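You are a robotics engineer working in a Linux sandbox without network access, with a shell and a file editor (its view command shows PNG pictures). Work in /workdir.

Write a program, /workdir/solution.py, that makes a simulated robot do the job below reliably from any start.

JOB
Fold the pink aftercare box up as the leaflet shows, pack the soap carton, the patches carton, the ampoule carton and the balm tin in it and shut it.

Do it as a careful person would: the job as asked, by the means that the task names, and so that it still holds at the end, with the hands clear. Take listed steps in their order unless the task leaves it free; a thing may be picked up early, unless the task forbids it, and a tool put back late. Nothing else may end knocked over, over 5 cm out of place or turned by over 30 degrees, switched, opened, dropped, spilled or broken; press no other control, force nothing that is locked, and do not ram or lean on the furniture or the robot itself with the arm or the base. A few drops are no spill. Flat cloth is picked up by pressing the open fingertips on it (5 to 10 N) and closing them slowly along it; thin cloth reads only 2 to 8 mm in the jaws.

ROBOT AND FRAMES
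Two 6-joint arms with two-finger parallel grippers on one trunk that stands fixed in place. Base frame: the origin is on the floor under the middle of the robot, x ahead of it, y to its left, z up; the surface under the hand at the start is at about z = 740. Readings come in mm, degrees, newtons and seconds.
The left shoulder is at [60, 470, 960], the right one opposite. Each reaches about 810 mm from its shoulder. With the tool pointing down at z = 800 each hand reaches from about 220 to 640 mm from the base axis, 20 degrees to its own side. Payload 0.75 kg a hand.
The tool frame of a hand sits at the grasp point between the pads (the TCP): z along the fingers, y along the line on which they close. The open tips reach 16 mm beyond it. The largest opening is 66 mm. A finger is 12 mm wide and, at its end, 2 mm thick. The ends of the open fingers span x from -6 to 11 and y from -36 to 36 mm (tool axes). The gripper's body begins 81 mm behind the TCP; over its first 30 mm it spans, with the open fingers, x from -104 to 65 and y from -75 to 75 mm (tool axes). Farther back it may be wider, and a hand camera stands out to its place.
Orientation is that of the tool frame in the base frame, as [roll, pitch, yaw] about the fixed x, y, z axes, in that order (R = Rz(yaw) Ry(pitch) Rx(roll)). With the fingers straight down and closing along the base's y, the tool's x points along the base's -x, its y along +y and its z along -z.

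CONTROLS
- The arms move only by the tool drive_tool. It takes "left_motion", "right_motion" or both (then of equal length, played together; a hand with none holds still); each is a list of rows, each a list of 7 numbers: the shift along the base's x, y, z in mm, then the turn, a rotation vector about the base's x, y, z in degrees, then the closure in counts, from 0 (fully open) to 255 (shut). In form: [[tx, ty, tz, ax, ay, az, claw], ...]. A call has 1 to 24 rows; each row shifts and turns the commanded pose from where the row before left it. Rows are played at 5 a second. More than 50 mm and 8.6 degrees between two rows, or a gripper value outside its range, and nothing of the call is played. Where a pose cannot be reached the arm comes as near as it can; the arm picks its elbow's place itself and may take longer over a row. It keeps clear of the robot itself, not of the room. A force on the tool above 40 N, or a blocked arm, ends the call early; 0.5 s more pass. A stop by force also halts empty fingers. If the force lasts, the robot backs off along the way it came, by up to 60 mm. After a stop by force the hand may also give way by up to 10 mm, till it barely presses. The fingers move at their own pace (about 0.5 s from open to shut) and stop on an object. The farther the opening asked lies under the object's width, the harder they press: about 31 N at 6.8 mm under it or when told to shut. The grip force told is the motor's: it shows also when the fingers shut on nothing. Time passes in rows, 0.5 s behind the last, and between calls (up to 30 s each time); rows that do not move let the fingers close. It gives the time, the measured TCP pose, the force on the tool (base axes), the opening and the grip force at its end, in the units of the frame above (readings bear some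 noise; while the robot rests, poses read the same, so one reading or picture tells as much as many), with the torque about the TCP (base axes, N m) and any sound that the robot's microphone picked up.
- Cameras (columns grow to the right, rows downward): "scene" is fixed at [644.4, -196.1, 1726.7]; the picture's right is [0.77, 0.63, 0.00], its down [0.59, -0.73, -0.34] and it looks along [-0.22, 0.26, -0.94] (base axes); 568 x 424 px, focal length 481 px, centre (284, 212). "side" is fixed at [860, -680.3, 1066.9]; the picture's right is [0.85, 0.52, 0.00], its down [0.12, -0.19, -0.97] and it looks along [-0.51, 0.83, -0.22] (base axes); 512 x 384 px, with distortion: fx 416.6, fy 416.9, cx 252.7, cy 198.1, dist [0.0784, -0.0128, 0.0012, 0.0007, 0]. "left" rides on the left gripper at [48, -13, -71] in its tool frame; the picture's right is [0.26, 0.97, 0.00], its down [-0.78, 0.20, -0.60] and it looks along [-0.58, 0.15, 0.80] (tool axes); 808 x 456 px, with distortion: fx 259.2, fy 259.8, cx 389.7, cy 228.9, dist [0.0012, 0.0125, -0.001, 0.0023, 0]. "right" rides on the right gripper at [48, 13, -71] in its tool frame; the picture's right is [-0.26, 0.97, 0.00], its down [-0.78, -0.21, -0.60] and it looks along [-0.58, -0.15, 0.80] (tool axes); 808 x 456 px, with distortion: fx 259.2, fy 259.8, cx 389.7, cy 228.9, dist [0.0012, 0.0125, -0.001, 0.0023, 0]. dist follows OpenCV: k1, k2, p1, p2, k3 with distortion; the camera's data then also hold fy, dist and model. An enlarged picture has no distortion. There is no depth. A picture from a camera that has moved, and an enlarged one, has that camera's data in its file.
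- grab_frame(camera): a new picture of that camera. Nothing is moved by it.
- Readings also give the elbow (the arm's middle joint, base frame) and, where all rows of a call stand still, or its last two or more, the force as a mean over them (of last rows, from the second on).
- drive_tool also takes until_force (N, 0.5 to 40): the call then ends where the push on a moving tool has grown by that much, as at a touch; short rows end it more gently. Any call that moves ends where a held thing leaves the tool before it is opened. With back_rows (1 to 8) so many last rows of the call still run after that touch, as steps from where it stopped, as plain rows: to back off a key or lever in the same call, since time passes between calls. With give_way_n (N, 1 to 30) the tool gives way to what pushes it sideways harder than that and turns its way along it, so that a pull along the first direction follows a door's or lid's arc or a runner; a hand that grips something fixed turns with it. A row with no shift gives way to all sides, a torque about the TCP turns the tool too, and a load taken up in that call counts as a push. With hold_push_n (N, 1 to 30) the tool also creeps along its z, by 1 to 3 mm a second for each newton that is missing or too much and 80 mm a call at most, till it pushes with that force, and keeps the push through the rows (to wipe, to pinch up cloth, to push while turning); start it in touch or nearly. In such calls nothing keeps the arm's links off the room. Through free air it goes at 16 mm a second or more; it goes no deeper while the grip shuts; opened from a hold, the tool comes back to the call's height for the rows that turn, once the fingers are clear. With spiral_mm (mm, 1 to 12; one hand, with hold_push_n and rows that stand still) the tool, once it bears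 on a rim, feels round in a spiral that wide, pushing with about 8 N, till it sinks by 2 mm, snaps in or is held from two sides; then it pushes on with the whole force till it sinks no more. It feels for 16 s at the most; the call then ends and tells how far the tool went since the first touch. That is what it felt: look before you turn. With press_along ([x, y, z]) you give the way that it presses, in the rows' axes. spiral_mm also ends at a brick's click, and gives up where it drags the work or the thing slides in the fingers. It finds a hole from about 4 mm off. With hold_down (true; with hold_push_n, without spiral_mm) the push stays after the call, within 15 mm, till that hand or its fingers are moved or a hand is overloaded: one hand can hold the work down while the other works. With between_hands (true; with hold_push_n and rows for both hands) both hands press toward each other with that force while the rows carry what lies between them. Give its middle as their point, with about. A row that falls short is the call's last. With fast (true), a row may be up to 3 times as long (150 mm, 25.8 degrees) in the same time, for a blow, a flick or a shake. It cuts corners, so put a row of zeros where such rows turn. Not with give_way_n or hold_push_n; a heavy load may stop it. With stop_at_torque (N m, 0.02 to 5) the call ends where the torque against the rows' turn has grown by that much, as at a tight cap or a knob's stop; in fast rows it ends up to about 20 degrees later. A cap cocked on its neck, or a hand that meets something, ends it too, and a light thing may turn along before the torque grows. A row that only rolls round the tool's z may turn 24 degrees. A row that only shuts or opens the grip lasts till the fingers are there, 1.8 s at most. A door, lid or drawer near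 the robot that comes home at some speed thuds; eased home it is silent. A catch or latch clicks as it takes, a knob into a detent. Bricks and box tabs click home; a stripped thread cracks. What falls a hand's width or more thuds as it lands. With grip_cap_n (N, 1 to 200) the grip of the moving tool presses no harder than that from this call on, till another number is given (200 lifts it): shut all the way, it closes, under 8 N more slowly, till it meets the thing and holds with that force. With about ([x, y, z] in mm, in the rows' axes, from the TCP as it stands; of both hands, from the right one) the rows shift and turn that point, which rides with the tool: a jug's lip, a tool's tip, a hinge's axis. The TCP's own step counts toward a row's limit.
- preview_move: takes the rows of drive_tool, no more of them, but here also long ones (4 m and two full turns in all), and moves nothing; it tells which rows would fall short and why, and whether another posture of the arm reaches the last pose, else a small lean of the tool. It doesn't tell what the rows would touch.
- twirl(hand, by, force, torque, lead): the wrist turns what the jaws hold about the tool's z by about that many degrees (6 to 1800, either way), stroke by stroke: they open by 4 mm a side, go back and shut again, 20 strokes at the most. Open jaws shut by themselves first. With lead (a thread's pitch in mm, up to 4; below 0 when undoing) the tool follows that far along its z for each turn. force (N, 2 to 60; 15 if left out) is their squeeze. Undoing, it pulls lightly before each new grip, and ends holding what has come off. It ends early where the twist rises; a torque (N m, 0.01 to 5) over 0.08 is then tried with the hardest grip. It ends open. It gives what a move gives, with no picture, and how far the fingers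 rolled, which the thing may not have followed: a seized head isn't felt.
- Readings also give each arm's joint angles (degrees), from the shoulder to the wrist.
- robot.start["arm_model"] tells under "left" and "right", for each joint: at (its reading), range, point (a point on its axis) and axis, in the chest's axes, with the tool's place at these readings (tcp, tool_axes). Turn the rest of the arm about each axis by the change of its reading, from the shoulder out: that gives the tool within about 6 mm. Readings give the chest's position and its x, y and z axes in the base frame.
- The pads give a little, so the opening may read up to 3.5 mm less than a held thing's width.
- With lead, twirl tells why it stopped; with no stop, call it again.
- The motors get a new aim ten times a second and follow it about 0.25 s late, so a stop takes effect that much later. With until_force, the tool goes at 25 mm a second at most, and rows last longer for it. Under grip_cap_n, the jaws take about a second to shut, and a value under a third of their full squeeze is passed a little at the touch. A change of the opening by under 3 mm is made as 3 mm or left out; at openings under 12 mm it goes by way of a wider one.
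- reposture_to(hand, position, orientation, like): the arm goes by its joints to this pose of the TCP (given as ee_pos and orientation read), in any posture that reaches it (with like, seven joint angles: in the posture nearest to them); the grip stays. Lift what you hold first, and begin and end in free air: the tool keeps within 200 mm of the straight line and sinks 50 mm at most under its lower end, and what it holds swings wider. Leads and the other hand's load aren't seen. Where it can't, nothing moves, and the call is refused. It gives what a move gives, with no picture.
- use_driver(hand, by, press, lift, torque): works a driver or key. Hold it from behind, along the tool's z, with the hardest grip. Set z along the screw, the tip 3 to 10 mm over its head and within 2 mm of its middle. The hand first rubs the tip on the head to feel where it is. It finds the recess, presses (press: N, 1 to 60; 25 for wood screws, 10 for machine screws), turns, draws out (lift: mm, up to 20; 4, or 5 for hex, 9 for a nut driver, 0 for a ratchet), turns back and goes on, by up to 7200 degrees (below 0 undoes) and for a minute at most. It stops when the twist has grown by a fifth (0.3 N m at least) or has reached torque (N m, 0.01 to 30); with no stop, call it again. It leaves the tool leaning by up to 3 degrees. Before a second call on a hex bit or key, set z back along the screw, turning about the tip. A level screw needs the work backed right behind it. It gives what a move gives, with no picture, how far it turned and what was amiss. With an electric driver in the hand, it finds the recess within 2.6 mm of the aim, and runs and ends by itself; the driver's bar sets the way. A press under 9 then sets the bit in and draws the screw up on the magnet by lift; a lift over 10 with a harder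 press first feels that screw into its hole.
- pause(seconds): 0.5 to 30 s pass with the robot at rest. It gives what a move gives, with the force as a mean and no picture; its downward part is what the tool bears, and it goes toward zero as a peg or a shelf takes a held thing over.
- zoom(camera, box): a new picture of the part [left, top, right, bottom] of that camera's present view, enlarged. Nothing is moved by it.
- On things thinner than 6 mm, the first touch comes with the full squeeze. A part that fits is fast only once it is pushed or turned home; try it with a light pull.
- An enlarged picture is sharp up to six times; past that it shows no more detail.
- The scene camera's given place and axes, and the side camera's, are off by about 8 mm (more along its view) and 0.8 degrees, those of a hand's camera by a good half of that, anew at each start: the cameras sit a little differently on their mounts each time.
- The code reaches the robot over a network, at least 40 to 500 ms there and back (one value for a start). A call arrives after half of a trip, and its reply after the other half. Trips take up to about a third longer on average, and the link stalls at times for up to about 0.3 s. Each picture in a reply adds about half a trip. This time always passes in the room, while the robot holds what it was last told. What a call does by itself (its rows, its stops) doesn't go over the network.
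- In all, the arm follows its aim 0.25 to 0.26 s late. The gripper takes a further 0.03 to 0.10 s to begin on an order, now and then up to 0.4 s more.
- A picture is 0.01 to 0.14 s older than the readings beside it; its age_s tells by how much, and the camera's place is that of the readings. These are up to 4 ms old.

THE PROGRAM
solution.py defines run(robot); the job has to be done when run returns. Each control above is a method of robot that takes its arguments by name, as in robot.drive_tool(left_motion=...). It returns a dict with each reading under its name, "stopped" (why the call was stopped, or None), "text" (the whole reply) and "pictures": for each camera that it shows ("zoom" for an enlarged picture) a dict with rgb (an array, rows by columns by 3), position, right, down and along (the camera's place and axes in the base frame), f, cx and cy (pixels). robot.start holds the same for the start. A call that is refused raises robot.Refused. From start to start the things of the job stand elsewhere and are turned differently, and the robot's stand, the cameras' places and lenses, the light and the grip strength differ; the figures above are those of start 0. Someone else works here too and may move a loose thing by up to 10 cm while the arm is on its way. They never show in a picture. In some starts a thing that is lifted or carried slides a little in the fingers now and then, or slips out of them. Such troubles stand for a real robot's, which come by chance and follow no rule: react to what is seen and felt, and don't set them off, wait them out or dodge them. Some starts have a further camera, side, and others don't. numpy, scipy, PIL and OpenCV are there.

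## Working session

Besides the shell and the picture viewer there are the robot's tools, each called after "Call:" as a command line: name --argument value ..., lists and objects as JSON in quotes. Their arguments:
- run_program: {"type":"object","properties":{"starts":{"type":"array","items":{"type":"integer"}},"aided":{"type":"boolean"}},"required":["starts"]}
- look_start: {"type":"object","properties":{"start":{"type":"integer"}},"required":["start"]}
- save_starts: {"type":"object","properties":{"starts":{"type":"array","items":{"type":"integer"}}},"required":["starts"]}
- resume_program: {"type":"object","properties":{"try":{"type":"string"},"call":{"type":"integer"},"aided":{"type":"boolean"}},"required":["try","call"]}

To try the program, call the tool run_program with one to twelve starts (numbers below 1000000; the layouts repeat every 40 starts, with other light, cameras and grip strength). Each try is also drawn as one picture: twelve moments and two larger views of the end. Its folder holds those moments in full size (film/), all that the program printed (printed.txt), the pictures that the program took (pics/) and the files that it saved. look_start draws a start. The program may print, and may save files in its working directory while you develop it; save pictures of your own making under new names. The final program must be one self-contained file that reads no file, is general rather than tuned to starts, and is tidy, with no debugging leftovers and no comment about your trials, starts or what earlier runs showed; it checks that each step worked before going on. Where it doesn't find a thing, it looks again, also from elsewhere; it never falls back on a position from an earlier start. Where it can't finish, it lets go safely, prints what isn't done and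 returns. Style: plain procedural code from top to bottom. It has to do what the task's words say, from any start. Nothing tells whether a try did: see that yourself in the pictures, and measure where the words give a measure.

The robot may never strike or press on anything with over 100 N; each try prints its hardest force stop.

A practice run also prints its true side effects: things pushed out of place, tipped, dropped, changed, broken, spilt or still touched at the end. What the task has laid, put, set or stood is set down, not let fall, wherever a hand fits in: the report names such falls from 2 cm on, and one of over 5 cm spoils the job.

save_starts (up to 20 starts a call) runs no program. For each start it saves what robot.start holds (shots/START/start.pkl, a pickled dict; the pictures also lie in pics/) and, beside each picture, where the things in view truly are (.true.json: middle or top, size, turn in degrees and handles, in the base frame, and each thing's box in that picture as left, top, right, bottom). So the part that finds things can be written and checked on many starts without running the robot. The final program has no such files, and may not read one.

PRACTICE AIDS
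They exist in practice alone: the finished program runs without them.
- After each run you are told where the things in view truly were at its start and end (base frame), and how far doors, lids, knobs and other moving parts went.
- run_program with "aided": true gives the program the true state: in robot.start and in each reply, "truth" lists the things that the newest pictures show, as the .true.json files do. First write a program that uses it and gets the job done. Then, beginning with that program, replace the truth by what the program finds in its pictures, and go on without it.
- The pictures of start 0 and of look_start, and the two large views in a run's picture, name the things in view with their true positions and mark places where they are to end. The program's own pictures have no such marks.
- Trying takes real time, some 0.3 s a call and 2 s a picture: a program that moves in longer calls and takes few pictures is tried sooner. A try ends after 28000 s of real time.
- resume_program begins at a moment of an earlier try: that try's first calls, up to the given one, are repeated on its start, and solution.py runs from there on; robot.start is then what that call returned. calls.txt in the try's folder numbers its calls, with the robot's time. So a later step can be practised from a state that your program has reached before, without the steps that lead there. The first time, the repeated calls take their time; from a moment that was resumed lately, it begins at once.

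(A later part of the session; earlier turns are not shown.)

```bash
cd /workdir && cat prog/a_geometry.py prog/b_vision.py
```

```text
"""Folds the pink mailer box, packs the four items into it and shuts it.

Lengths are in mm, forces in N, and angles in degrees unless they are joint angles (radians).
The box frame has its origin under the middle of the box's floor, x to the right, y toward the
lid and z up. The hand cameras are fitted to a model of the hinged card; that gives the box frame
as the looking arm sees it, and the angle of every crease.
"""
import re
from collections import namedtuple
from contextlib import suppress
from functools import partial
from itertools import islice

import cv2
import numpy as np
from scipy.ndimage import map_coordinates
from scipy.spatial.transform import Rotation

HANDS = ('left', 'right')
TABLE = 740.0
UP = np.array([0.0, 0.0, 1.0])

state = {}   # the robot, its newest readings and what is known of the box and the items
arms = {}    # for each hand: kinematics, calibration and where it was last sent


class Trouble(Exception):
    """A step did not work out."""


class Slip(Trouble):
    """A held item has slipped out of the fingers."""


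# ---------------------------------------------------------------- geometry

def unit(v):
    v = np.asarray(v, float)
    return v / np.linalg.norm(v)


def sind(a):
    return np.sin(np.radians(a))


def cosd(a):
    return np.cos(np.radians(a))


def rotation(vector):
    """The matrix of a rotation vector (radians)."""
    angle = np.sqrt(vector @ vector)
    if angle < 1e-12:
        return np.eye(3)
    x, y, z = vector / angle
    K = np.array([[0, -z, y], [z, 0, -x], [-y, x, 0]])
    return np.eye(3) + np.sin(angle) * K + (1 - np.cos(angle)) * K @ K


def rotation_vector(R):
    return Rotation.from_matrix(R).as_rotvec()


def turned(axis, degrees):
    return rotation(np.radians(degrees) * np.asarray(axis, float))


def orthonormal(columns):
    U, _, Vt = np.linalg.svd(np.array(columns, float).T)
    return U @ Vt


def tool_axes(z, x):
    """The tool's orientation with its fingers along z and its x axis as near to x as can be."""
    z = unit(z)
    x = unit(np.asarray(x, float) - z * np.dot(x, z))
    return np.array([x, np.cross(z, x), z]).T


def lean(toward_x, toward_y):
    """The direction of fingers that point down, and by these angles toward x and y."""
    return unit([np.tan(np.radians(toward_x)), np.tan(np.radians(toward_y)), -1])


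def flat_frame(x, y, yaw):
    return turned(UP, yaw), np.array([x, y, TABLE])


def yaw_of(R):
    return np.degrees(np.arctan2(R[1, 0], R[0, 0]))


# ---------------------------------------------------------------- arm kinematics

JOINTS = [0, 1, 3, 4, 5, 6]   # the readings hold one more joint, which never moves


def arm_model(start, hand):
    model = start['arm_model'][hand]
    chest = np.array([0, 0, 960.0])
    return dict(at=np.radians(model['at'])[JOINTS], range=np.radians(model['range'])[JOINTS],
                point=np.array(model['point'])[JOINTS] + chest,
                axis=np.array([unit(model['axis'][j]) for j in JOINTS]),
                tcp=np.array(model['tcp']) + chest, R=orthonormal(model['tool_axes']))


def chain(model, q):
    """The tool's place and orientation, the Jacobian and a point on each joint's axis."""
    R, t = np.eye(3), np.zeros(3)
    axes, points = np.empty((6, 3)), np.empty((6, 3))
    for j, (axis, point) in enumerate(zip(model['axis'], model['point'])):
        axes[j], points[j] = R @ axis, R @ point + t
        turn = rotation(axis * (q[j] - model['at'][j]))
        t = t + R @ (point - turn @ point)
        R = R @ turn
    p = R @ model['tcp'] + t
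    return p, R @ model['R'], np.vstack([np.cross(axes, p - points).T, axes.T]), points


def solve_joints(model, p, R, q):
    """The joint angles near q that give this pose, and by how much they miss it."""
    q = np.array(q, float)
    weight = np.array([1, 1, 1, 200, 200, 200.0])
    for _ in range(60):
        p_now, R_now, J, _ = chain(model, q)
        error = np.r_[p - p_now, rotation_vector(R @ R_now.T)] * weight
        if np.abs(error).max() < 0.01:
            break
        J = J * weight[:, None]
        step = np.linalg.solve(J.T @ J + 4 * np.eye(6), J.T @ error)
        q = np.clip(q + step * min(1, 0.4 / np.abs(step).max()), *model['range'].T)
    return q, np.linalg.norm(error)


def gravity_torque(model, q):
    """What the arm's own weight puts on each joint, in N m."""
    p, R, J, at = chain(model, q)
    masses = [(0.8, (at[1] + at[2]) / 2, 2), (0.45, (at[2] + at[3]) / 2, 3),
              (0.45, 0.7 * at[4] + 0.3 * at[3], 4), (0.15, at[5], 5),
              (0.75, p - 115 * R[:, 2] - 10 * R[:, 0], 6)]
    torque = np.zeros(6)
    for mass, centre, n in masses:
        arm = centre - at[:n]
        torque[:n] += 9.81e-3 * mass * (J[4, :n] * arm[:, 0] - J[3, :n] * arm[:, 1])
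    return torque


# ---------------------------------------------------------------- the card

CARD = 2.5


def both_halves(half):
    return half + [(-x, y) for x, y in half[::-1]]


def mirrored(outline):
    return [(-x, y) for x, y in outline[::-1]]


def ear_outline(sx, sy):
    points = [(88.9, 63.3), (134.2, 63.3), (134.2, 102.5), (124.3, 122.1), (88.9, 122.1)]
    return [(sx * x, sy * y) for x, y in points][::sx * sy]


SIDE = [(86.5, -63.3), (136.2, -63.3), (136.2, 63.3), (86.5, 63.3)]
WING = [(82.2, 124.3), (90, 126), (98.7, 131.8), (107, 141), (116.3, 155.6), (123.8, 171.1),
        (123.8, 217.2), (82.2, 234.2)]

# name: (parent, a point on the crease, the direction away from the crease, outline when flat)
PANELS = {
    'floor': (None, None, None, both_halves([(86.5, -66.5), (86.5, 66.5)])),
    'left side': ('floor', (-86.5, 0), (-1, 0), mirrored(SIDE)),
    'right side': ('floor', (86.5, 0), (1, 0), SIDE),
    'left front ear': ('left side', (0, -63.3), (0, -1), ear_outline(-1, -1)),
    'right front ear': ('right side', (0, -63.3), (0, -1), ear_outline(1, -1)),
    'left back ear': ('left side', (0, 63.3), (0, 1), ear_outline(-1, 1)),
    'right back ear': ('right side', (0, 63.3), (0, 1), ear_outline(1, 1)),
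    'front wall': ('floor', (0, -66.5), (0, -1), both_halves([(87.3, -117.7), (87.3, -66.5)])),
    'wall top': ('front wall', (0, -117.7), (0, -1), both_halves([(83, -124.5), (83, -117.7)])),
    'inner wall': ('wall top', (0, -124.5), (0, -1), both_halves(
        [(29.5, -173), (32.3, -176), (62.3, -176), (65, -173), (80, -173), (83, -124.5)])),
    'back wall': ('floor', (0, 66.5), (0, 1), both_halves([(85.8, 66.5), (85.8, 117.5)])),
    'lid': ('back wall', (0, 117.5), (0, 1), both_halves([(82.2, 117.5), (82.2, 240.7)])),
    'left wing': ('lid', (-82.2, 0), (-1, 0), mirrored(WING)),
    'right wing': ('lid', (82.2, 0), (1, 0), WING),
    'flap': ('lid', (0, 240.7), (0, 1), both_halves([(76.3, 240.7), (64.7, 283.7)])),
}
NAMES = list(PANELS)
CREASE_AXIS = {name: np.cross([*panel[2], 0], UP) for name, panel in PANELS.items() if panel[0]}


def ancestry(name):
    return [name] + ancestry(PANELS[name][0]) if name else []


# MOVES_WITH[i, j]: panel i moves when crease j is folded
MOVES_WITH = np.array([[other in ancestry(name) for other in NAMES] for name in NAMES])


def panel_frames(angles):
    """For each panel, the rotation and shift that take its flat points into the box frame."""
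    R, t = np.empty((len(NAMES), 3, 3)), np.empty((len(NAMES), 3))
    R[0], t[0] = np.eye(3), UP * CARD / 2
    for i, name in enumerate(NAMES[1:], 1):
        parent, point = NAMES.index(PANELS[name][0]), np.array([*PANELS[name][1], 0])
        fold = turned(CREASE_AXIS[name], angles[name])
        R[i], t[i] = R[parent] @ fold, t[parent] + R[parent] @ (point - fold @ point)
    return R, t


def blank_map():
    """A map of the flat blank at 4 pixels a mm that holds each panel's number, else -1."""
    numbers = np.full((2000, 1200), -1, np.int16)
    for i, panel in enumerate(PANELS.values()):
        corners = np.round((np.array(panel[3]) + (150, 200)) * 4).astype(np.int32)
        cv2.fillPoly(numbers, [corners], i)
    return numbers


BLANK_MAP = blank_map()


def panel_at(xy):
    column = np.clip((xy[..., 0] + 150) * 4 + 0.5, 0, 1199).astype(int)
    row = np.clip((xy[..., 1] + 200) * 4 + 0.5, 0, 1999).astype(int)
    return BLANK_MAP[row, column]


def outline_samples():
    """Points along all outlines: their panel, flat place, outward normal, and whether it is a cut."""
    panel, place, normal = [], [], []
    for i, (_, _, _, outline) in enumerate(PANELS.values()):
        for a, b in zip(np.array(outline, float), np.roll(outline, -1, axis=0)):
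            length = np.linalg.norm(b - a)
            if length < 7.5:
                continue
            along = (b - a) / length
            for s in np.linspace(2.5, length - 2.5, int(length / 4) + 1):
                panel.append(i)
                place.append([*(a + s * along), 0])
                normal.append([along[1], -along[0], 0])
    place, normal = np.array(place), np.array(normal)
    return np.array(panel), place, normal, panel_at(place + normal) < 0


def face_samples():
    """Points all over the faces: their panel and flat place."""
    place = np.array([(x, y, 0) for x in np.arange(-132, 133, 12.0) for y in np.arange(-170, 283, 12.0)])
    panel = panel_at(place)
    return panel[panel >= 0], place[panel >= 0]


EDGE_PANEL, EDGE_PLACE, EDGE_NORMAL, EDGE_CUT = outline_samples()
FACE_PANEL, FACE_PLACE = face_samples()


def placed(frames, panel, points):
    return np.einsum('nij,nj->ni', frames[0][panel], points) + frames[1][panel]


def first_hit(frames, eye, rays, panels=range(len(NAMES))):
    """The number of the panel that each ray from the eye meets first, else -1."""
    hit, depth = np.full(len(rays), -1), np.full(len(rays), np.inf)
    for i in panels:
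        origin, way = (eye - frames[1][i]) @ frames[0][i], rays @ frames[0][i]
        s = (np.sign(origin[2]) * CARD / 2 - origin[2]) / (way[:, 2] + 1e-9)
        nearer = (s > 0) & (s < depth) & (panel_at(origin[:2] + s[:, None] * way[:, :2]) == i)
        hit[nearer], depth[nearer] = i, s[nearer]
    return hit


# ---------------------------------------------------------------- pictures

def to_pixels(view, points):
    """Where points given in the camera's axes show, and whether they lie within the picture."""
    depth = np.maximum(points[..., 2], 1.0)
    x, y = np.clip(points[..., 0] / depth, -3, 3), np.clip(points[..., 1] / depth, -3, 3)
    k1, k2, p1, p2, k3 = view['dist']
    r2 = x * x + y * y
    radial = 1 + r2 * (k1 + r2 * (k2 + r2 * k3))
    u = view['f'] * (x * radial + 2 * p1 * x * y + p2 * (r2 + 2 * x * x)) + view['cx']
    v = view['fy'] * (y * radial + 2 * p2 * x * y + p1 * (r2 + 2 * y * y)) + view['cy']
    height, width = view['rgb'].shape[:2]
    inside = (points[..., 2] > 15) & (r2 < 3.6) & (u > 3) & (u < width - 4) & (v > 3) & (v < height - 4)
    return np.stack([u, v], -1), inside


def to_rays(view, pixels):
    matrix = np.array([[view['f'], 0, view['cx']], [0, view['fy'], view['cy']], [0, 0, 1]])
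    xy = cv2.undistortPoints(np.asarray(pixels, float).reshape(-1, 1, 2), matrix, view['dist'])[:, 0]
    return np.c_[xy, np.ones(len(xy))]


def sample(image, pixels):
    return map_coordinates(image, [pixels[..., 1], pixels[..., 0]], order=1, mode='nearest')


def make_view(picture, R, t):
    """A picture with its camera's axes and place, and the maps that the fits work on."""
    view = dict(rgb=picture['rgb'], R=R, t=t, f=picture['f'], fy=picture.get('fy', picture['f']),
                cx=picture['cx'], cy=picture['cy'], dist=np.array(picture.get('dist', [0.0] * 5), float))
    smooth = cv2.GaussianBlur(picture['rgb'].astype(np.float32), (0, 0), 0.8)
    red, green, blue = np.moveaxis(smooth, 2, 0)
    view['light'] = light = smooth.max(2)
    # red clips first in a bright picture; on card and wood alike it lies a third above green
    red = np.maximum(red, green * (1 + np.clip(np.minimum(red - 246, (256 - green) / 3) / 20, 0, 0.33)) * (red > 246))
    # about 0.7 for the card, lit or shaded, and about 0 for wood and greys
    colour = red - smooth.min(2)
    view['pink'] = np.clip((red + blue - 2 * green) / (colour + 15), 0, 0.8) * (blue < red)
    view['card'] = np.clip((view['pink'] - 0.35) / 0.15, -1, 1)
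    view['open'] = np.ones_like(light)
    # the robot's own dark parts hide what is behind them
    dark = (light < 0.48 * np.percentile(light, 85)) & (cv2.blur(colour, (5, 5)) < 0.3 * light + 4)
    hide(view, cv2.morphologyEx(dark.astype(np.uint8), cv2.MORPH_OPEN, np.ones((9, 9), np.uint8)))
    # what is burnt out to white may be anything
    hide(view, cv2.morphologyEx((smooth.min(2) > 243).astype(np.uint8), cv2.MORPH_OPEN, np.ones((5, 5), np.uint8)))
    return view


def hide(view, mask):
    """Takes these pixels, and a margin round them, out of the fits."""
    view['open'] *= 1 - cv2.dilate(mask, np.ones((7, 7), np.uint8))
    view['card'] *= view['open']


def find_steps(image, valid, pixels, normals, reach):
    """Along each normal, the offset and the size of the best drop in the image within the reach."""
    s = np.arange(-reach - 1.5, reach + 1.6, 0.5)
    line = pixels[:, None] + normals[:, None] * s[:, None]
    value, usable = sample(image, line), sample(valid, line) > 0.99
    drop = np.maximum(value[:, :-6] - value[:, 6:], 0) * (usable[:, :-6] & usable[:, 6:])
    s = s[3:-3]
    best = np.argmax(drop * (1 - 0.5 * (s / reach) ** 2), 1)
    weight = drop ** 2 * np.exp(-0.5 * ((s - s[best][:, None]) / 1.5) ** 2) + 1e-12
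    return (weight * s).sum(1) / weight.sum(1), drop[np.arange(len(best)), best]


def edge_normals(view, points, along, outward):
    """Pixels of edge points (camera axes), whether they show, and the edges' normals in the picture."""
    pixels, inside = to_pixels(view, points)
    tangent = to_pixels(view, points + 0.5 * along)[0] - pixels
    normals = tangent[:, ::-1] * (1, -1) / (np.linalg.norm(tangent, axis=1)[:, None] + 1e-9)
    side = ((to_pixels(view, points + 0.5 * outward)[0] - pixels) * normals).sum(1)
    return pixels, inside, normals * np.sign(side)[:, None]


def normal_gradient(view, points, normals):
    """How far an edge shifts in the picture, across itself, per mm that its point moves."""
    pixels = to_pixels(view, points)[0]
    return np.stack([((to_pixels(view, points + 0.1 * step)[0] - pixels) * normals).sum(1) * 10
                     for step in np.eye(3)], 1)


def robust_step(J, offset, weight, reach, stiffness, moved):
    """The step that best explains the edges' offsets, heeding outliers little, with a pull back to the start.

    Returns it with its information matrix and what is left of each offset.
    """
    step = np.zeros(len(moved))
    for k in range(5):
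        heed = weight / (1 + ((offset - J @ step) / max(0.8, reach / (1 + k))) ** 2)
        information = J.T @ (J * heed[:, None]) + np.diag(stiffness)
        step = np.linalg.solve(information, J.T @ (heed * offset) - stiffness * moved)
    return step, information, offset - J @ step


# ---------------------------------------------------------------- seeing the box

def camera_in(box, view):
    return box[0].T @ view['R'], (view['t'] - box[1]) @ box[0]


def box_edges(view, box, frames):
    """The edge points at which pink should give way to something else in this view."""
    R, eye = camera_in(box, view)
    face = frames[0][EDGE_PANEL, :, 2]
    outward = np.einsum('nij,nj->ni', frames[0][EDGE_PANEL], EDGE_NORMAL)
    points = placed(frames, EDGE_PANEL, EDGE_PLACE)
    sight = eye - points
    sight /= np.linalg.norm(sight, axis=1)[:, None]
    facing = (sight * face).sum(1)
    points = points + face * np.sign(facing)[:, None] * CARD / 2
    pixels, inside, normals = edge_normals(view, (points - eye) @ R, np.cross(face, outward) @ R, outward @ R)
    keep = inside & (np.abs(facing) > 0.12) & (sample(view['open'], pixels) > 0.99)
    # once the inner wall hangs down, it covers the front ears
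    if frames[0][NAMES.index('inner wall'), 2, 1] > 0.9:
        keep &= np.array(['front ear' not in name for name in NAMES])[EDGE_PANEL]
    if not keep.any():
        return points[keep], pixels[keep], normals[keep], EDGE_PANEL[keep]
    points, pixels, normals, panel = points[keep], pixels[keep], normals[keep], EDGE_PANEL[keep]
    cut_shows = (EDGE_CUT & ((sight * outward).sum(1) > 0.4))[keep]
    within = first_hit(frames, eye, to_rays(view, pixels - 2 * normals) @ R.T)
    beyond = first_hit(frames, eye, to_rays(view, pixels + 5 * normals) @ R.T)
    keep = (within == panel) & ((beyond < 0) | cut_shows)
    return points[keep], pixels[keep], normals[keep], panel[keep]


def search_box(view, box, angles, shift, turn, unsure=()):
    """The box frame, within this shift and turn on the table, that best matches the pink.

    Panels that move with the unsure creases are left out.
    """
    frames = panel_frames(angles)
    sure = ~MOVES_WITH[:, [NAMES.index(name) for name in unsure]].any(1)
    faces = placed(frames, FACE_PANEL, FACE_PLACE)[sure[FACE_PANEL]]
    rim = placed(frames, EDGE_PANEL, EDGE_PLACE + 6 * EDGE_NORMAL)[sure[EDGE_PANEL]][::2]
    centre = faces.mean(0) * (1, 1, 0)
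    for step, thin in ((12, 3), (5, 1), (2, 1)):
        R, eye = camera_in(box, view)
        clear = rim[first_hit(frames, eye, rim - eye) < 0]
        points = np.vstack([faces, clear])[::thin]
        sign = np.r_[np.ones(len(faces)), -np.ones(len(clear))][::thin]
        card = cv2.GaussianBlur(view['card'], (0, 0), step / 3)
        offsets = np.arange(-(shift // step), shift // step + 1) * step
        shifts = np.array([(x, y, 0) for x in offsets for y in offsets], float)
        best = (-np.inf, None, None)
        for yaw in np.arange(-(turn // (step / 2.5)), turn // (step / 2.5) + 1) * step / 2.5:
            moved = (points - centre) @ turned(UP, yaw).T + centre
            pixels, inside = to_pixels(view, ((moved - eye) @ R)[None] + (shifts @ R)[:, None])
            pixels = (pixels * inside[..., None] + 0.5).astype(int)
            match = card[pixels[..., 1], pixels[..., 0]] * inside * sign
            score = np.where(match < 0, 3 * match, match).sum(1)
            score -= 0.3 * np.minimum(np.linalg.norm(shifts, axis=1) + 2.5 * abs(yaw), 30) / thin
            if score.max() > best[0]:
                best = (score.max(), yaw, shifts[score.argmax()])
        spin = turned(UP, best[1])
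        box = (box[0] @ spin, box[1] + box[0] @ (best[2] + centre - spin @ centre))
        shift, turn = step + 3, step / 2.5 + 1.3
    return box


def pink_covered(view, box, frames):
    """How many points of a coarse grid in the picture the card would cover that are pink, less those that are not."""
    if 'grid' not in view:
        height, width = view['card'].shape
        v, u = np.mgrid[4:height:7, 4:width:7].reshape(2, -1)
        known = view['open'][v, u] > 0
        view['grid'] = to_rays(view, np.c_[u, v][known]), view['card'][v, u][known]
    rays, card = view['grid']
    R, eye = camera_in(box, view)
    return card[first_hit(frames, eye, rays @ R.T) >= 0].sum()


def fit_box(view, box, angles, doubt, sway):
    """Fits the box frame and the creases to the card's edges.

    doubt gives the spread of each crease that may be fitted, sway that of the frame's height and tilt.
    Returns the frame, the angles, their spreads and the number and share of the edge points found.
    """
    names = list(doubt)
    index = [NAMES.index(name) for name in names]
    angles, (R, t) = dict(angles), box
    stiffness = 1 / np.array([8, 8, sway[0], sway[1], sway[1], 3] + [doubt[name] for name in names]) ** 2
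    moved = np.zeros(len(stiffness))
    for reach in (20, 14, 9, 6, 4, 3, 3) if sway[0] > 5 else (10, 7, 4, 3, 3):
        frames = panel_frames(angles)
        points, pixels, normals, panel = box_edges(view, (R, t), frames)
        if len(points) < 10:
            return dict(box=(R, t), angles=angles, spread=dict(doubt), found=0, share=0.0, sure=np.inf, score=-np.inf)
        offset, drop = find_steps(view['pink'], view['open'], pixels, normals, reach)
        R_camera, eye = camera_in((R, t), view)
        gradient = normal_gradient(view, (points - eye) @ R_camera, normals) @ R_camera.T
        columns = [gradient, np.radians(np.cross(points, gradient))]
        for name, j in zip(names, index):
            lever = points - frames[0][j] @ [*PANELS[name][1], 0] - frames[1][j]
            swing = np.cross(frames[0][j] @ CREASE_AXIS[name], lever)
            columns.append((np.radians((swing * gradient).sum(1)) * MOVES_WITH[panel, j])[:, None])
        step, information, miss = robust_step(np.hstack(columns), offset, 0.25 * (drop > 0.15), reach, stiffness, moved)
        moved += step
        R, t = R @ rotation(np.radians(step[3:6])), t + R @ step[:3]
        for name, change in zip(names, step[6:]):
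            angles[name] += change
    covariance = np.linalg.inv(information)
    spread = np.sqrt(np.diag(covariance))
    found = (drop > 0.15) & (np.abs(miss) < 2)
    score = (np.where(found, 1 - 0.25 * miss ** 2, -1).sum() + pink_covered(view, (R, t), panel_frames(angles))
             - 0.5 * stiffness @ moved ** 2)
    return dict(box=(R, t), angles=angles, spread=dict(zip(names, spread[6:])), found=int(found.sum()),
                share=found.mean(), sure=max(spread[0], spread[1]), covariance=covariance[:6, :6], score=score)
```

```bash
cd /workdir && cat prog/c_motion.py prog/e_flat.py
```

```text
# ---------------------------------------------------------------- moving

# p and R: the tool in the base frame; width: the gap between the tips; load: the force and torque
# that it is to exert; squeeze: how far under that width the jaws are told to shut
Pose = namedtuple('Pose', 'p R width load squeeze')

BASE = (np.eye(3), np.zeros(3))
OPEN = 66.0
SHUT = 66.0   # as a squeeze: all the way
TIP = np.array([4.0, 0.0, 16.0])   # the middle of the shut tips, in the tool's axes
SHOULDER = {'left': np.array([60, 470, 960.0]), 'right': np.array([60, -470, 960.0])}

# The joints are soft, so each command leads its aim by what the joint will fall short.
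SAG = np.radians([0, 0.15, 0.1, 0.6, 0.55, 0])              # per N m of the arm's own weight
YIELD = np.radians([0.72, 0.22, 0.27, 1.5, 0.62, 5])        # per N m of load
FRICTION = np.radians([0.24, 0.24, 0.24, 0.2, 0.2, 0.42])   # against the way it moves
GEAR_FRICTION = np.radians([0, 0.072, 0.09, 0, 0, 0])       # likewise, per N m that the motor gives

# The looks refine one estimate: each joint's lasting offset from its reading (degrees), a nudge
# on top of it that holds only near the present posture, and the box's x, y and yaw.
OFFSETS = {'left': slice(0, 6), 'right': slice(6, 12)}
NUDGES = {'left': slice(12, 18), 'right': slice(18, 24)}
PLACE = slice(24, 27)
OFFSET_SPREAD = (1, 0.5, 0.5, 2, 1.5, 2)
NUDGE_SPREAD = (0.15, 0.2, 0.3, 0.25, 0.3, 0.3)


def note_halt(hand):
    """After a halt the hand is held about where it is, and later rows count from there."""
    arm, q = arms[hand], read_joints(hand)
    arm.update(sent=chain(arm['model'], q - SAG * gravity_torque(arm['model'], q))[:2], adrift=True)


def note(reply):
    """Keeps the newest readings, counts the clicks that were heard, and notices when a held item is gone."""
    state['readings'] = reply
    state['clicks'] += sum(line.count('click') for line in reply['text'].splitlines() if line.startswith('heard'))
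    if reply['stopped']:
        for hand in HANDS:
            note_halt(hand)
    name = arms['right']['holds']
    if name and reading('right', 'gripper_width') < 8:
        arms['right']['holds'] = None
        for hand in HANDS:
            take_stock(hand)
        state['items'][name] = state['items'][name][0], np.array([*read_pose('right')[0][:2], TABLE])
        raise Slip(f'the {name} has slipped out of the fingers')


def reading(hand, name):
    return state['readings'][f'{hand}_{name}']


def read_pose(hand):
    R = Rotation.from_euler('xyz', reading(hand, 'orientation'), degrees=True).as_matrix()
    return np.array(reading(hand, 'ee_pos')), R


def read_joints(hand):
    q = np.radians(reading(hand, 'joint angles'))[JOINTS]
    return solve_joints(arms[hand]['model'], *read_pose(hand), q)[0]


def joint_error(hand):
    """By how much the joints truly stand off their readings."""
    return np.radians(state['estimate'][OFFSETS[hand]] + state['estimate'][NUDGES[hand]])


def true_joints(hand):
    return read_joints(hand) + joint_error(hand)


def forget(part, spread):
    """Makes this part of the estimate as uncertain as the spread says."""
    covariance = state['covariance']
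    covariance[part], covariance[:, part] = 0, 0
    covariance[part, part] = np.diag(np.square(spread))


def tip_offset(width, finger):
    """A fingertip in the tool's axes: finger is 1 or -1, along the tool's y, or 0 for the middle."""
    return TIP + (0, finger * width / 2, 0)


def pose(tip, z, x, width=0.0, finger=0, push=(0, 0, 0), squeeze=0.0, frame=None):
    """The pose that puts a fingertip at this place, fingers along z, and pushes there with that force.

    Places and directions are in the box frame, unless another is given.
    """
    R_frame, t_frame = frame or state['box']
    R, force = R_frame @ tool_axes(z, x), R_frame @ push
    offset = R @ tip_offset(width, finger)
    return Pose(t_frame + R_frame @ tip - offset, R, width, np.r_[force, np.cross(offset, force)] / 1000, squeeze)


def reaching_pose(hand, tip, width=0.0, push=(0, 0, 0), least=0):
    """The pose that puts the tips at this point of the base frame, leaning as far as the reach demands."""
    outward = (tip - SHOULDER[hand]) * (1, 1, 0)
    tilt = max(least, np.degrees(np.arcsin(np.clip((np.linalg.norm(outward) - 560) / 221, 0, 0.7))))
    z = sind(tilt) * unit(outward) - cosd(tilt) * UP
    return pose(tip + UP * 5 * sind(tilt), z, -outward, width, push=push, frame=BASE)


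def tip_now(hand, finger=0):
    """Where a fingertip is, in the box frame."""
    p, R = chain(arms[hand]['model'], true_joints(hand))[:2]
    tip = p + R @ tip_offset(reading(hand, 'gripper_width'), finger)
    return (tip - state['box'][1]) @ state['box'][0]


def commands_for(hand, path, speed, rows=None):
    """The poses and claw counts to command, five a second, so that the hand follows this path."""
    arm, commands = arms[hand], []
    for end in path:
        start = arm['aim']
        turn = rotation_vector(end.R @ start.R.T)
        # the joints do not all lag alike, so a hand that presses hard has to turn slowly
        spin = 35 if np.linalg.norm(end.load[:3]) < 0.0075 else 15
        seconds = max(np.linalg.norm(end.p - start.p) / speed, np.degrees(np.linalg.norm(turn)) / spin,
                      abs(end.width - start.width) / min(120, 0.7 * speed),
                      100 * np.linalg.norm(end.load[:3] - start.load[:3]))
        count = rows or max(1, int(np.ceil(5 * seconds - 0.001)))
        for share in np.arange(1, count + 1) / count:
            q, miss = solve_joints(arm['model'], start.p + share * (end.p - start.p),
                                   rotation(share * turn) @ start.R, arm['q'])
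            if miss > 1:
                raise Trouble(f'the {hand} hand cannot reach a pose')
            torque = chain(arm['model'], q)[2].T @ (start.load + share * (end.load - start.load))
            loaded, weight = q - joint_error(hand) + YIELD * torque, gravity_torque(arm['model'], q)
            arm['way'] = np.clip(arm['way'] + np.degrees(loaded - arm['loaded']) / 0.15, -1, 1)
            arm['q'], arm['loaded'] = q, loaded
            arm['command'] = loaded - SAG * weight + (FRICTION + GEAR_FRICTION * np.abs(torque - weight)) * arm['way']
            asked = 0 if arm['holds'] else start.width + share * (end.width - start.width) - end.squeeze
            commands.append((*chain(arm['model'], arm['command'])[:2], round(255 * np.clip(1 - asked / OPEN, 0, 1))))
        arm['aim'] = end
    return commands


def take_stock(hand):
    """Lets the next move begin where the hand has got to."""
    arm = arms[hand]
    arm['q'] = arm['loaded'] = true_joints(hand)
    arm['aim'] = Pose(*chain(arm['model'], arm['q'])[:2], reading(hand, 'gripper_width'), np.zeros(6), 0)


def rows_for(hand, poses):
    """The rows of steps through these poses, and where each of them ends."""
    p, R = arms[hand]['sent']
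    rows, ends = [], []
    for p_next, R_next, claw in poses:
        step = np.r_[p_next - p, np.degrees(rotation_vector(R_next @ R.T))]
        step /= max(1, np.linalg.norm(step[:3]) / 49, np.linalg.norm(step[3:]) / 8.5)
        p, R = p + step[:3], rotation(np.radians(step[3:])) @ R
        rows.append([*step.tolist(), int(claw)])
        ends.append((p, R))
    return rows, ends


def play(commands, **options):
    """Sends the commanded poses to the robot. A row that falls short ends a call; after a near miss the rest follow."""
    first, count, missed = 0, max(len(poses) for poses in commands.values()), 0
    while first < count:
        motions, ends, played = {}, {}, min(24, count - first)
        for hand, poses in commands.items():
            part = [poses[min(i, len(poses) - 1)] for i in range(first, first + played)]
            motions[f'{hand}_motion'], ends[hand] = rows_for(hand, part)
            arms[hand]['last'] = part[-1]
        reply = state['robot'].drive_tool(**motions, **options)
        for hand, row, miss in re.findall(r'(left|right) hand out of reach.*?row (\d+).*?short by (\d+)', reply['text']):
            arms[hand]['adrift'] = True
            played, missed = min(played, int(row)), missed + max(2, int(miss))
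        for hand in commands:
            arms[hand]['sent'] = ends[hand][played - 1]
        note(reply)
        if missed > 12:
            for hand in commands:
                note_halt(hand)
            raise Trouble('a hand is hindered by the robot itself')
        if reply['stopped']:
            if 'left the tool' not in reply['stopped']:
                raise Trouble(reply['stopped'])
            played = max(0, int(re.search(r'row (\d+)', reply['stopped']).group(1)) - 1)
            for hand in set(HANDS) - set(commands):
                play({hand: [arms[hand]['last']]})
            if arms['right']['holds']:
                wait(1)
        first += played


def go(speed=120, cap=None, **paths):
    """Moves one hand or both through poses, at that many mm a second, with the grip capped."""
    options = {'grip_cap_n': cap} if cap else {}
    play({hand: commands_for(hand, path if isinstance(path, list) else [path], speed)
          for hand, path in paths.items()}, **options)


def off_aim(hand):
    return chain(arms[hand]['model'], true_joints(hand))[0] - arms[hand]['aim'].p


def bear_down(hand, path, speed, most, patience):
    """Follows the path pose by pose, pushes the harder the more the hand has stayed behind, and waits for it.

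    Returns whether the hand got to the end.
    """
    extra = np.zeros(3)
    for target in path:
        for _ in range(patience):
            go(speed, **{hand: [target._replace(load=target.load + np.r_[extra / 1000, 0, 0, 0])] * 3})
            off = off_aim(hand)
            extra = np.clip(extra - off * (0.15, 0.15, 0.4), (-4, -4, -most), (4, 4, 0))
            if off[2] < 3.5:
                break
        else:
            return False
    return True


def wait(seconds):
    note(state['robot'].pause(seconds=seconds))


def set_command(hand, p, R):
    """Gives the arm an absolute pose, from which later rows count. For free air only."""
    angles = Rotation.from_matrix(R).as_euler('xyz', degrees=True)
    note(state['robot'].reposture_to(hand=hand, position=p.tolist(), orientation=angles.tolist(),
                                     like=reading(hand, 'joint angles')))
    arms[hand].update(sent=(p, R), adrift=False)


def resync(hand):
    """After a stop the robot counts its rows from a pose that is known only roughly."""
    if arms[hand]['adrift']:
        with suppress(state['robot'].Refused):
            set_command(hand, *arms[hand]['sent'])


def posture(hand, target):
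    """The joint angles for this pose with the forearm and the wrist rolled least, and their miss."""
    side = 1 if hand == 'left' else -1
    tries = [solve_joints(arms[hand]['model'], target.p, target.R, [0.7 * side, 0.5, 1.6, forearm, 1.0, wrist])
             for forearm in (0, -1.2, 1.2) for wrist in (-2, 0, 2)]
    return min(tries, key=lambda found: 100 * found[1] + np.abs(found[0]) @ (0, 0, 0, 1, 0, 0.3) + 5 * (found[0][4] < 0))


def within_reach(hand, target):
    """Whether the arm gets there easily, with the hand clear of the robot's stand."""
    q, miss = posture(hand, target)
    return miss < 1 and q[1] < 1.13 and q[2] > 0.45 and 0.25 < q[4] < 2.1 and target.p[0] > 205


def travel(hand, target):
    """Goes through free air in an arch, and by the joints, which keeps clear of the wrist's singularity."""
    resync(hand)
    arm = arms[hand]
    start, (end, miss) = arm['q'], posture(hand, target)
    if miss > 1:
        raise Trouble(f'the {hand} hand cannot reach a pose')
    shares = np.linspace(0, 1, int(np.abs(end - start).max() / 0.1) + 3)[1:]
    arch = np.array([0, -min(0.09, 0.3 * np.abs(end - start)[:3].max()), 0, 0, 0, 0])
    state['estimate'][NUDGES[hand]] = 0
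    forget(NUDGES[hand], NUDGE_SPREAD)
    path = [chain(arm['model'], start + share * (end - start) + np.sin(np.pi * share) * arch) for share in shares]
    go(200, **{hand: [Pose(p, R, target.width, np.zeros(6), target.squeeze) for p, R, _, _ in path]})


def rise(hand, height):
    """Lifts the tips straight up to this height over the table, if they are lower."""
    aim = arms[hand]['aim']
    lowest = min((aim.p + aim.R @ tip_offset(aim.width, finger))[2] for finger in (1, -1))
    if lowest < TABLE + height:
        go(**{hand: aim._replace(p=aim.p + UP * (TABLE + height - lowest), load=np.zeros(6))})
    resync(hand)


def park(hand):
    side = 1 if hand == 'left' else -1
    travel(hand, Pose(np.array([330, 280 * side, 1000.0]), tool_axes(-UP, (-1, 0, 0)), OPEN, np.zeros(6), 0))


def start_up(robot):
    state.update(robot=robot, readings=robot.start, clicks=0, estimate=np.zeros(27), covariance=np.zeros((27, 27)),
                 angles=dict.fromkeys(NAMES[1:], 0.0), guesses=(), items={})
    arms.update({hand: dict(model=arm_model(robot.start, hand), way=np.zeros(6), holds=None) for hand in HANDS})
    for hand, arm in arms.items():
        side = 1 if hand == 'left' else -1
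        forget(OFFSETS[hand], OFFSET_SPREAD)
        p, R = np.array([330, 280 * side, 1000.0]), tool_axes(-UP, (-1, 0, 0))
        set_command(hand, p, R)
        arm['q'] = arm['loaded'] = read_joints(hand)
        arm.update(aim=Pose(p, R, OPEN, np.zeros(6), 0), last=(p, R, 0))
        arm['mount'] = (orthonormal([(0.256 * side, 0.9667, 0), (-0.7757, 0.2053 * side, -0.5968),
                                     (-0.5769, 0.1527 * side, 0.8024)]), np.array([48, -12.4 * side, -71.0]))


# ---------------------------------------------------------------- sliding the blank

def in_base(frame, point):
    return frame[1] + frame[0] @ point


def drag_forces(spots, goal, press):
    """The sideways force at each spot that overcomes the friction under the two pressed panels."""
    now = state['box']
    corners = np.array([(x, y, 0) for x in (-85, 85) for y in (-66, 66, 118, 240)], float)
    way = np.array([in_base(goal, corner) - in_base(now, corner) for corner in corners]) @ now[0]
    friction = 0.1 * press * way / (np.linalg.norm(way, axis=1)[:, None] + 1)
    lever = (spots['left'] - spots['right']) * (1, 1, 0)
    torque = np.cross(corners - (spots['left'] + spots['right']) / 2, friction).sum(0)[2]
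    couple = torque * np.cross(UP, lever) / (lever @ lever)
    return {'left': friction.sum(0) / 2 + couple, 'right': friction.sum(0) / 2 - couple}


def slide_blank(goal, press=13):
    """Both hands press on flat panels and drag the blank toward this frame."""
    now = state['box']
    near = [np.array(spot) for spot in ((40, -95, CARD), (40, -30, CARD), (55, 25, CARD))]
    if state['angles']['right front ear'] > 20:
        near = [np.array(spot) for spot in ((20, -10, CARD), (35, 30, CARD))]
    clear = [spot for spot in near if in_base(now, spot)[0] > 285 and in_base(goal, spot)[0] > 285]
    spots = {'left': np.array((-30, 200, CARD)), 'right': (clear or near[::-1])[0]}
    forces = drag_forces(spots, goal, press)

    def at(hand, frame, up=0, push=(0, 0, 0)):
        return reaching_pose(hand, in_base(frame, spots[hand]) + UP * up, push=frame[0] @ push)

    for hand in HANDS:
        rise(hand, 90)
    approach('left', lambda: at('left', state['box'], 130)._replace(width=OPEN))
    if box_shift(now) > 20:
        return
    now = state['box']
    travel('right', at('right', now, 90))
    go(**{hand: [at(hand, now, 80), at(hand, now, 12)] for hand in HANDS})
    go(25, **{hand: [at(hand, now), at(hand, now, push=-press * UP)] for hand in HANDS})
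    start, end = (np.r_[frame[1][:2], yaw_of(frame[0])] for frame in (now, goal))
    frames = [flat_frame(*place) for place in np.linspace(start, end, int(box_shift(goal) / 6) + 3)]
    play({hand: [command for frame in frames[:1] * 2 + frames + frames[-1:] * 2
                 for command in commands_for(hand, [at(hand, frame, push=forces[hand] - press * UP)], 200, rows=1)]
          for hand in HANDS})
    state['box'] = goal
    go(**{hand: [at(hand, goal, push=-4 * UP), at(hand, goal), at(hand, goal, 90)] for hand in HANDS})


def arrange(x, y, yaw, leeway=12):
    """Slides the blank till it lies about here."""
    goal = flat_frame(x, y, yaw)
    if box_shift(goal) < leeway:
        return
    for _ in range(6):
        slide_blank(goal)
        approach('left', lambda: reaching_pose('left', in_base(state['box'], (-30, 200, 130)), OPEN))
        if box_shift(goal) < min(leeway, 10):
            return park('right')
    raise Trouble('the blank does not slide into place')


# ---------------------------------------------------------------- folding a panel that lies flat

# How the left hand takes each panel: the point on its crease, the panel's length, which way the
# tool's x runs along the crease, the hand's lean along the crease, and how hard it presses.
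PINCHES = {'left side': ((-86.5, 35), 49.7, -1, 0, 26), 'right side': ((86.5, 0), 49.7, 1, 9, 26),
           'inner wall': ((0, -124.5), 48.5, -1, 0, 24), 'flap': ((0, 240.7), 43.2, 1, 0, 24),
           'right wing': ((82.2, 194), 41.8, 1, 11, 26), 'left wing': ((-82.2, 194), 41.8, 1, 0, 22)}


def pinch_lean(name):
    """The lean keeps the wrist off its singularity, but a leaning tip slips off an edge that lies flat."""
    return PINCHES[name][3] * (fold_of(name) > 4.5)


def pinch_axes(name):
    """The way out from the crease, the hand's axes when upright, and which finger is the inner one."""
    outward = np.array([*PANELS[name][2], 0.0])
    R = tool_axes(-UP, PINCHES[name][2] * np.cross(UP, outward))
    return outward, R @ turned((0, 1, 0), pinch_lean(name)), -int(np.sign(R[:, 1] @ outward))


def pinch_pose(name, inset, tilt, width, press=0, up=0, squeeze=0):
    """The inner fingertip stands this far inside the crease; the tilt about it raises the outer one."""
    outward, R, inner = pinch_axes(name)
    R = turned(CREASE_AXIS[name], tilt) @ R
    tip = np.array([*PINCHES[name][0], CARD + up]) - inset * outward
    return pose(tip, R[:, 2], R[:, 0], width, inner, -press * UP, squeeze)


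def pinch_width(angle, tilt, inset, length):
    """The opening at which the outer finger just touches the panel."""
    edge = np.array([length * cosd(angle) + 1.2 * sind(angle) + inset, length * sind(angle) - 1.2 * cosd(angle) - 1.3])
    height = edge @ (-sind(tilt), cosd(tilt))
    width = edge @ (cosd(tilt), sind(tilt)) - 0.105 * height
    if height > 0:
        width = max(width, (inset * sind(angle) + 1.2 + 1.3 * cosd(angle)) / sind(angle - tilt))
    return width


def level_tilt(name, inset, width):
    """Feels the tilt at which the inner tip stands on the card and the outer one on the table."""
    inner = pinch_axes(name)[2]
    go(left=[pinch_pose(name, inset - out, 3, width, up=up) for up, out in ((70, 9), (40, 9), (8, 0))])
    go(20, left=[pinch_pose(name, inset, 3, width, press) for press in (0, 13)])
    on_card = tip_now('left', inner)[2]
    lag = tip_now('left', -inner)[2] - on_card - width * sind(3)
    go(20, left=[pinch_pose(name, inset, -2.3, width, 13), pinch_pose(name, inset, -7, width, 13, up=5.3)])
    on_table = tip_now('left', -inner)[2]
    lag += on_table - tip_now('left', inner)[2] + width * sind(7)
    return np.degrees((on_table - on_card - lag / 2) / width) - 0.5


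def tip_inset(name):
    """How far inside the crease the inner tip stands."""
    outward, _, inner = pinch_axes(name)
    return (PINCHES[name][0] - tip_now('left', inner)[:2]) @ outward[:2]


def end_pinch(name, inset, tilt):
    """Opens the hand while the inner tip still presses and pulls back from the crease, and takes it up."""
    aim = arms['left']['aim']
    go(40, left=[aim._replace(load=aim.load / 2), pinch_pose(name, inset, tilt, OPEN, 8),
                 pinch_pose(name, inset, tilt, OPEN, up=8), pinch_pose(name, inset, 5, OPEN, up=8)])
    go(left=pinch_pose(name, inset, 3, OPEN, up=80))
    resync('left')


def edge_squeeze(inset):
    """Where there is room, the jaws stop before the inner tip can slide into the crease and wedge there."""
    return 11 if inset > 14 else SHUT


def shut_on_edge(name, inset):
    """Holds the blank down with one tip, and shuts the other on the flat panel's cut edge. Returns the opening."""
    _, length, _, _, press = PINCHES[name]
    width = min(65, length + inset + 7)
    tilt = level_tilt(name, inset, width) + 0.4
    go(20, left=pinch_pose(name, inset, tilt, width, press))
    go(100, cap=13, left=[pinch_pose(name, inset, tilt + more, length + inset, press, squeeze=edge_squeeze(inset))
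                         for more in (0, 0, *np.linspace(0, 3.5, 7))])
    return reading('left', 'gripper_width')


def catch_edge(name, inset):
    """Lifts a flat panel by its cut edge, so far that its crease breaks."""
    span, squeeze = PINCHES[name][1] + inset, edge_squeeze(inset)
    beyond = shut_on_edge(name, inset) - span
    # the tip has to stand on the narrow wall top, or else the wrong one of its two creases breaks
    if name == 'inner wall' and beyond > 3.5:
        end_pinch(name, inset, 5)
        inset -= beyond - 1
        shut_on_edge(name, inset)
    path, tilt, rest = [pinch_pose(name, inset, 22, span - 1, PINCHES[name][4], squeeze=squeeze)], 22, 9.0
    if pinch_lean(name) == PINCHES[name][3]:
        path, tilt, rest = path + [pinch_pose(name, inset, 48, span - 5, 19, squeeze=squeeze)], 48, 26.0
    go(left=path)
    if reading('left', 'gripper_width') > span - 20:
        wait(4)
    caught = reading('left', 'gripper_width') > span - 20
    if not caught:
        go(left=pinch_pose(name, inset, tilt, path[-1].width, up=5, squeeze=SHUT))
    end_pinch(name, inset, tilt)
    state['angles'].update(creases_for(name, rest if caught else 4.0))


def stroke_plan(angle, goal, inset, length):
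    """Panel angle, hand tilt and opening along a stroke that keeps the outer finger under the panel."""
    height = length * sind(angle - 2) - inset * sind(2)
    top = min(44, np.degrees(np.arcsin(min(1, 0.65 * length / inset))))
    touch = inset * sind(top)
    plan = []
    for now in np.linspace(angle, goal, int(max(0, goal - angle) / 9) + 2):
        least = max(min(height, 22), height - 0.6 * (now - angle))
        tilt = max([2] + [tilt for tilt in np.arange(2, top, 0.5)
                          if length * sind(now - tilt) - inset * sind(tilt) >= least or now - tilt > 90])
        if now > 90 + top:
            tilt = min(tilt, 1 + np.degrees(np.arctan2(touch * sind(now) - 1.2 * cosd(now) - 1.3,
                                                       inset + touch * cosd(now) + 1.2 * sind(now))))
        plan.append((now, tilt, pinch_width(now, tilt, inset, length)))
    return plan


def bend_panel(name, inset, goal):
    """Holds the blank down with one tip, and bends the raised panel on by tilting and shutting the hand."""
    _, length, _, _, press = PINCHES[name]
    outward, angle = pinch_axes(name)[0], fold_of(name)
    go(80, left=[pinch_pose(name, inset, 4, OPEN, up=up) for up in (70, 8)])
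    aim = inset + 0.8 * off_aim('left') @ state['box'][0] @ outward
    go(25, left=[pinch_pose(name, aim, 4, OPEN, up=4), pinch_pose(name, aim, 4, OPEN), pinch_pose(name, aim, 2, OPEN, press)])
    inset = felt = tip_inset(name)
    width = min(65, pinch_width(angle, 2, inset, length))
    if angle < 50:
        go(35, cap=8, left=[pinch_pose(name, inset, 2, width, press, squeeze=8)] * 4)
        extra = reading('left', 'gripper_width') - width
        felt += extra if extra > -5.5 and angle < 40 else 0
    plan = stroke_plan(angle + 8 * (angle >= 40), goal, felt, length)
    while len(plan) > 1:
        part = [step for step in plan[1:] if step[2] > plan[0][2] - 9] or plan[1:2]
        squeeze = 5 if part[0][0] - part[0][1] < 52 else 1
        go(60, cap=8 if part[0][0] < 105 else 11,
           left=[pinch_pose(name, inset, tilt, width, press, squeeze=squeeze) for _, tilt, width in part])
        plan = plan[len(part):]
        reached, tilt, width = plan[0]
        if reading('left', 'gripper_width') > width + 4:
            go(60, left=pinch_pose(name, inset, tilt, reading('left', 'gripper_width'), press, squeeze=squeeze))
            break
    wait(5)
    end_pinch(name, inset, tilt)
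    state['angles'].update(creases_for(name, max(angle, 0.6 * (reached - 3))))


def look_at_panel(name):
    """Takes the left hand over a panel, to where it shows against the table, and tells whether the box was in place."""
    before = state['box']
    approach('left', lambda: pinch_pose(name, 75, 3, OPEN, up=90), around(name, max(40, 80 - fold_of(name))))
    return box_shift(before) < 12


def fold_flat(name, rest, place, inset=7):
    """Folds a panel up from the table till it stays at about this angle; place() puts the box right."""
    length = PINCHES[name][1]
    goal, leeway = rest / 0.6 + 3, 4
    for _ in range(12):
        place()
        in_place = look_at_panel(name)
        angle = fold_of(name)
        if angle > rest - leeway:
            return
        if not in_place:
            continue
        if angle < 15:
            catch_edge(name, inset)
        else:
            deep = min(0.72 * length if goal < 145 else length + 4, 58 - length * cosd(angle))
            reach = 75 + 99.4 * deep / length
            bend_panel(name, deep, min(goal, reach))
            leeway += 2.5 * (reach >= goal)
    raise Trouble(f'the {name} does not stay up')


def fold_left_side():
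    fold_flat('left side', 85, lambda: arrange(382, 175, -32, 14))


def fold_right_side():
    fold_flat('right side', 85, lambda: arrange(362, 168, -32, 16))
```

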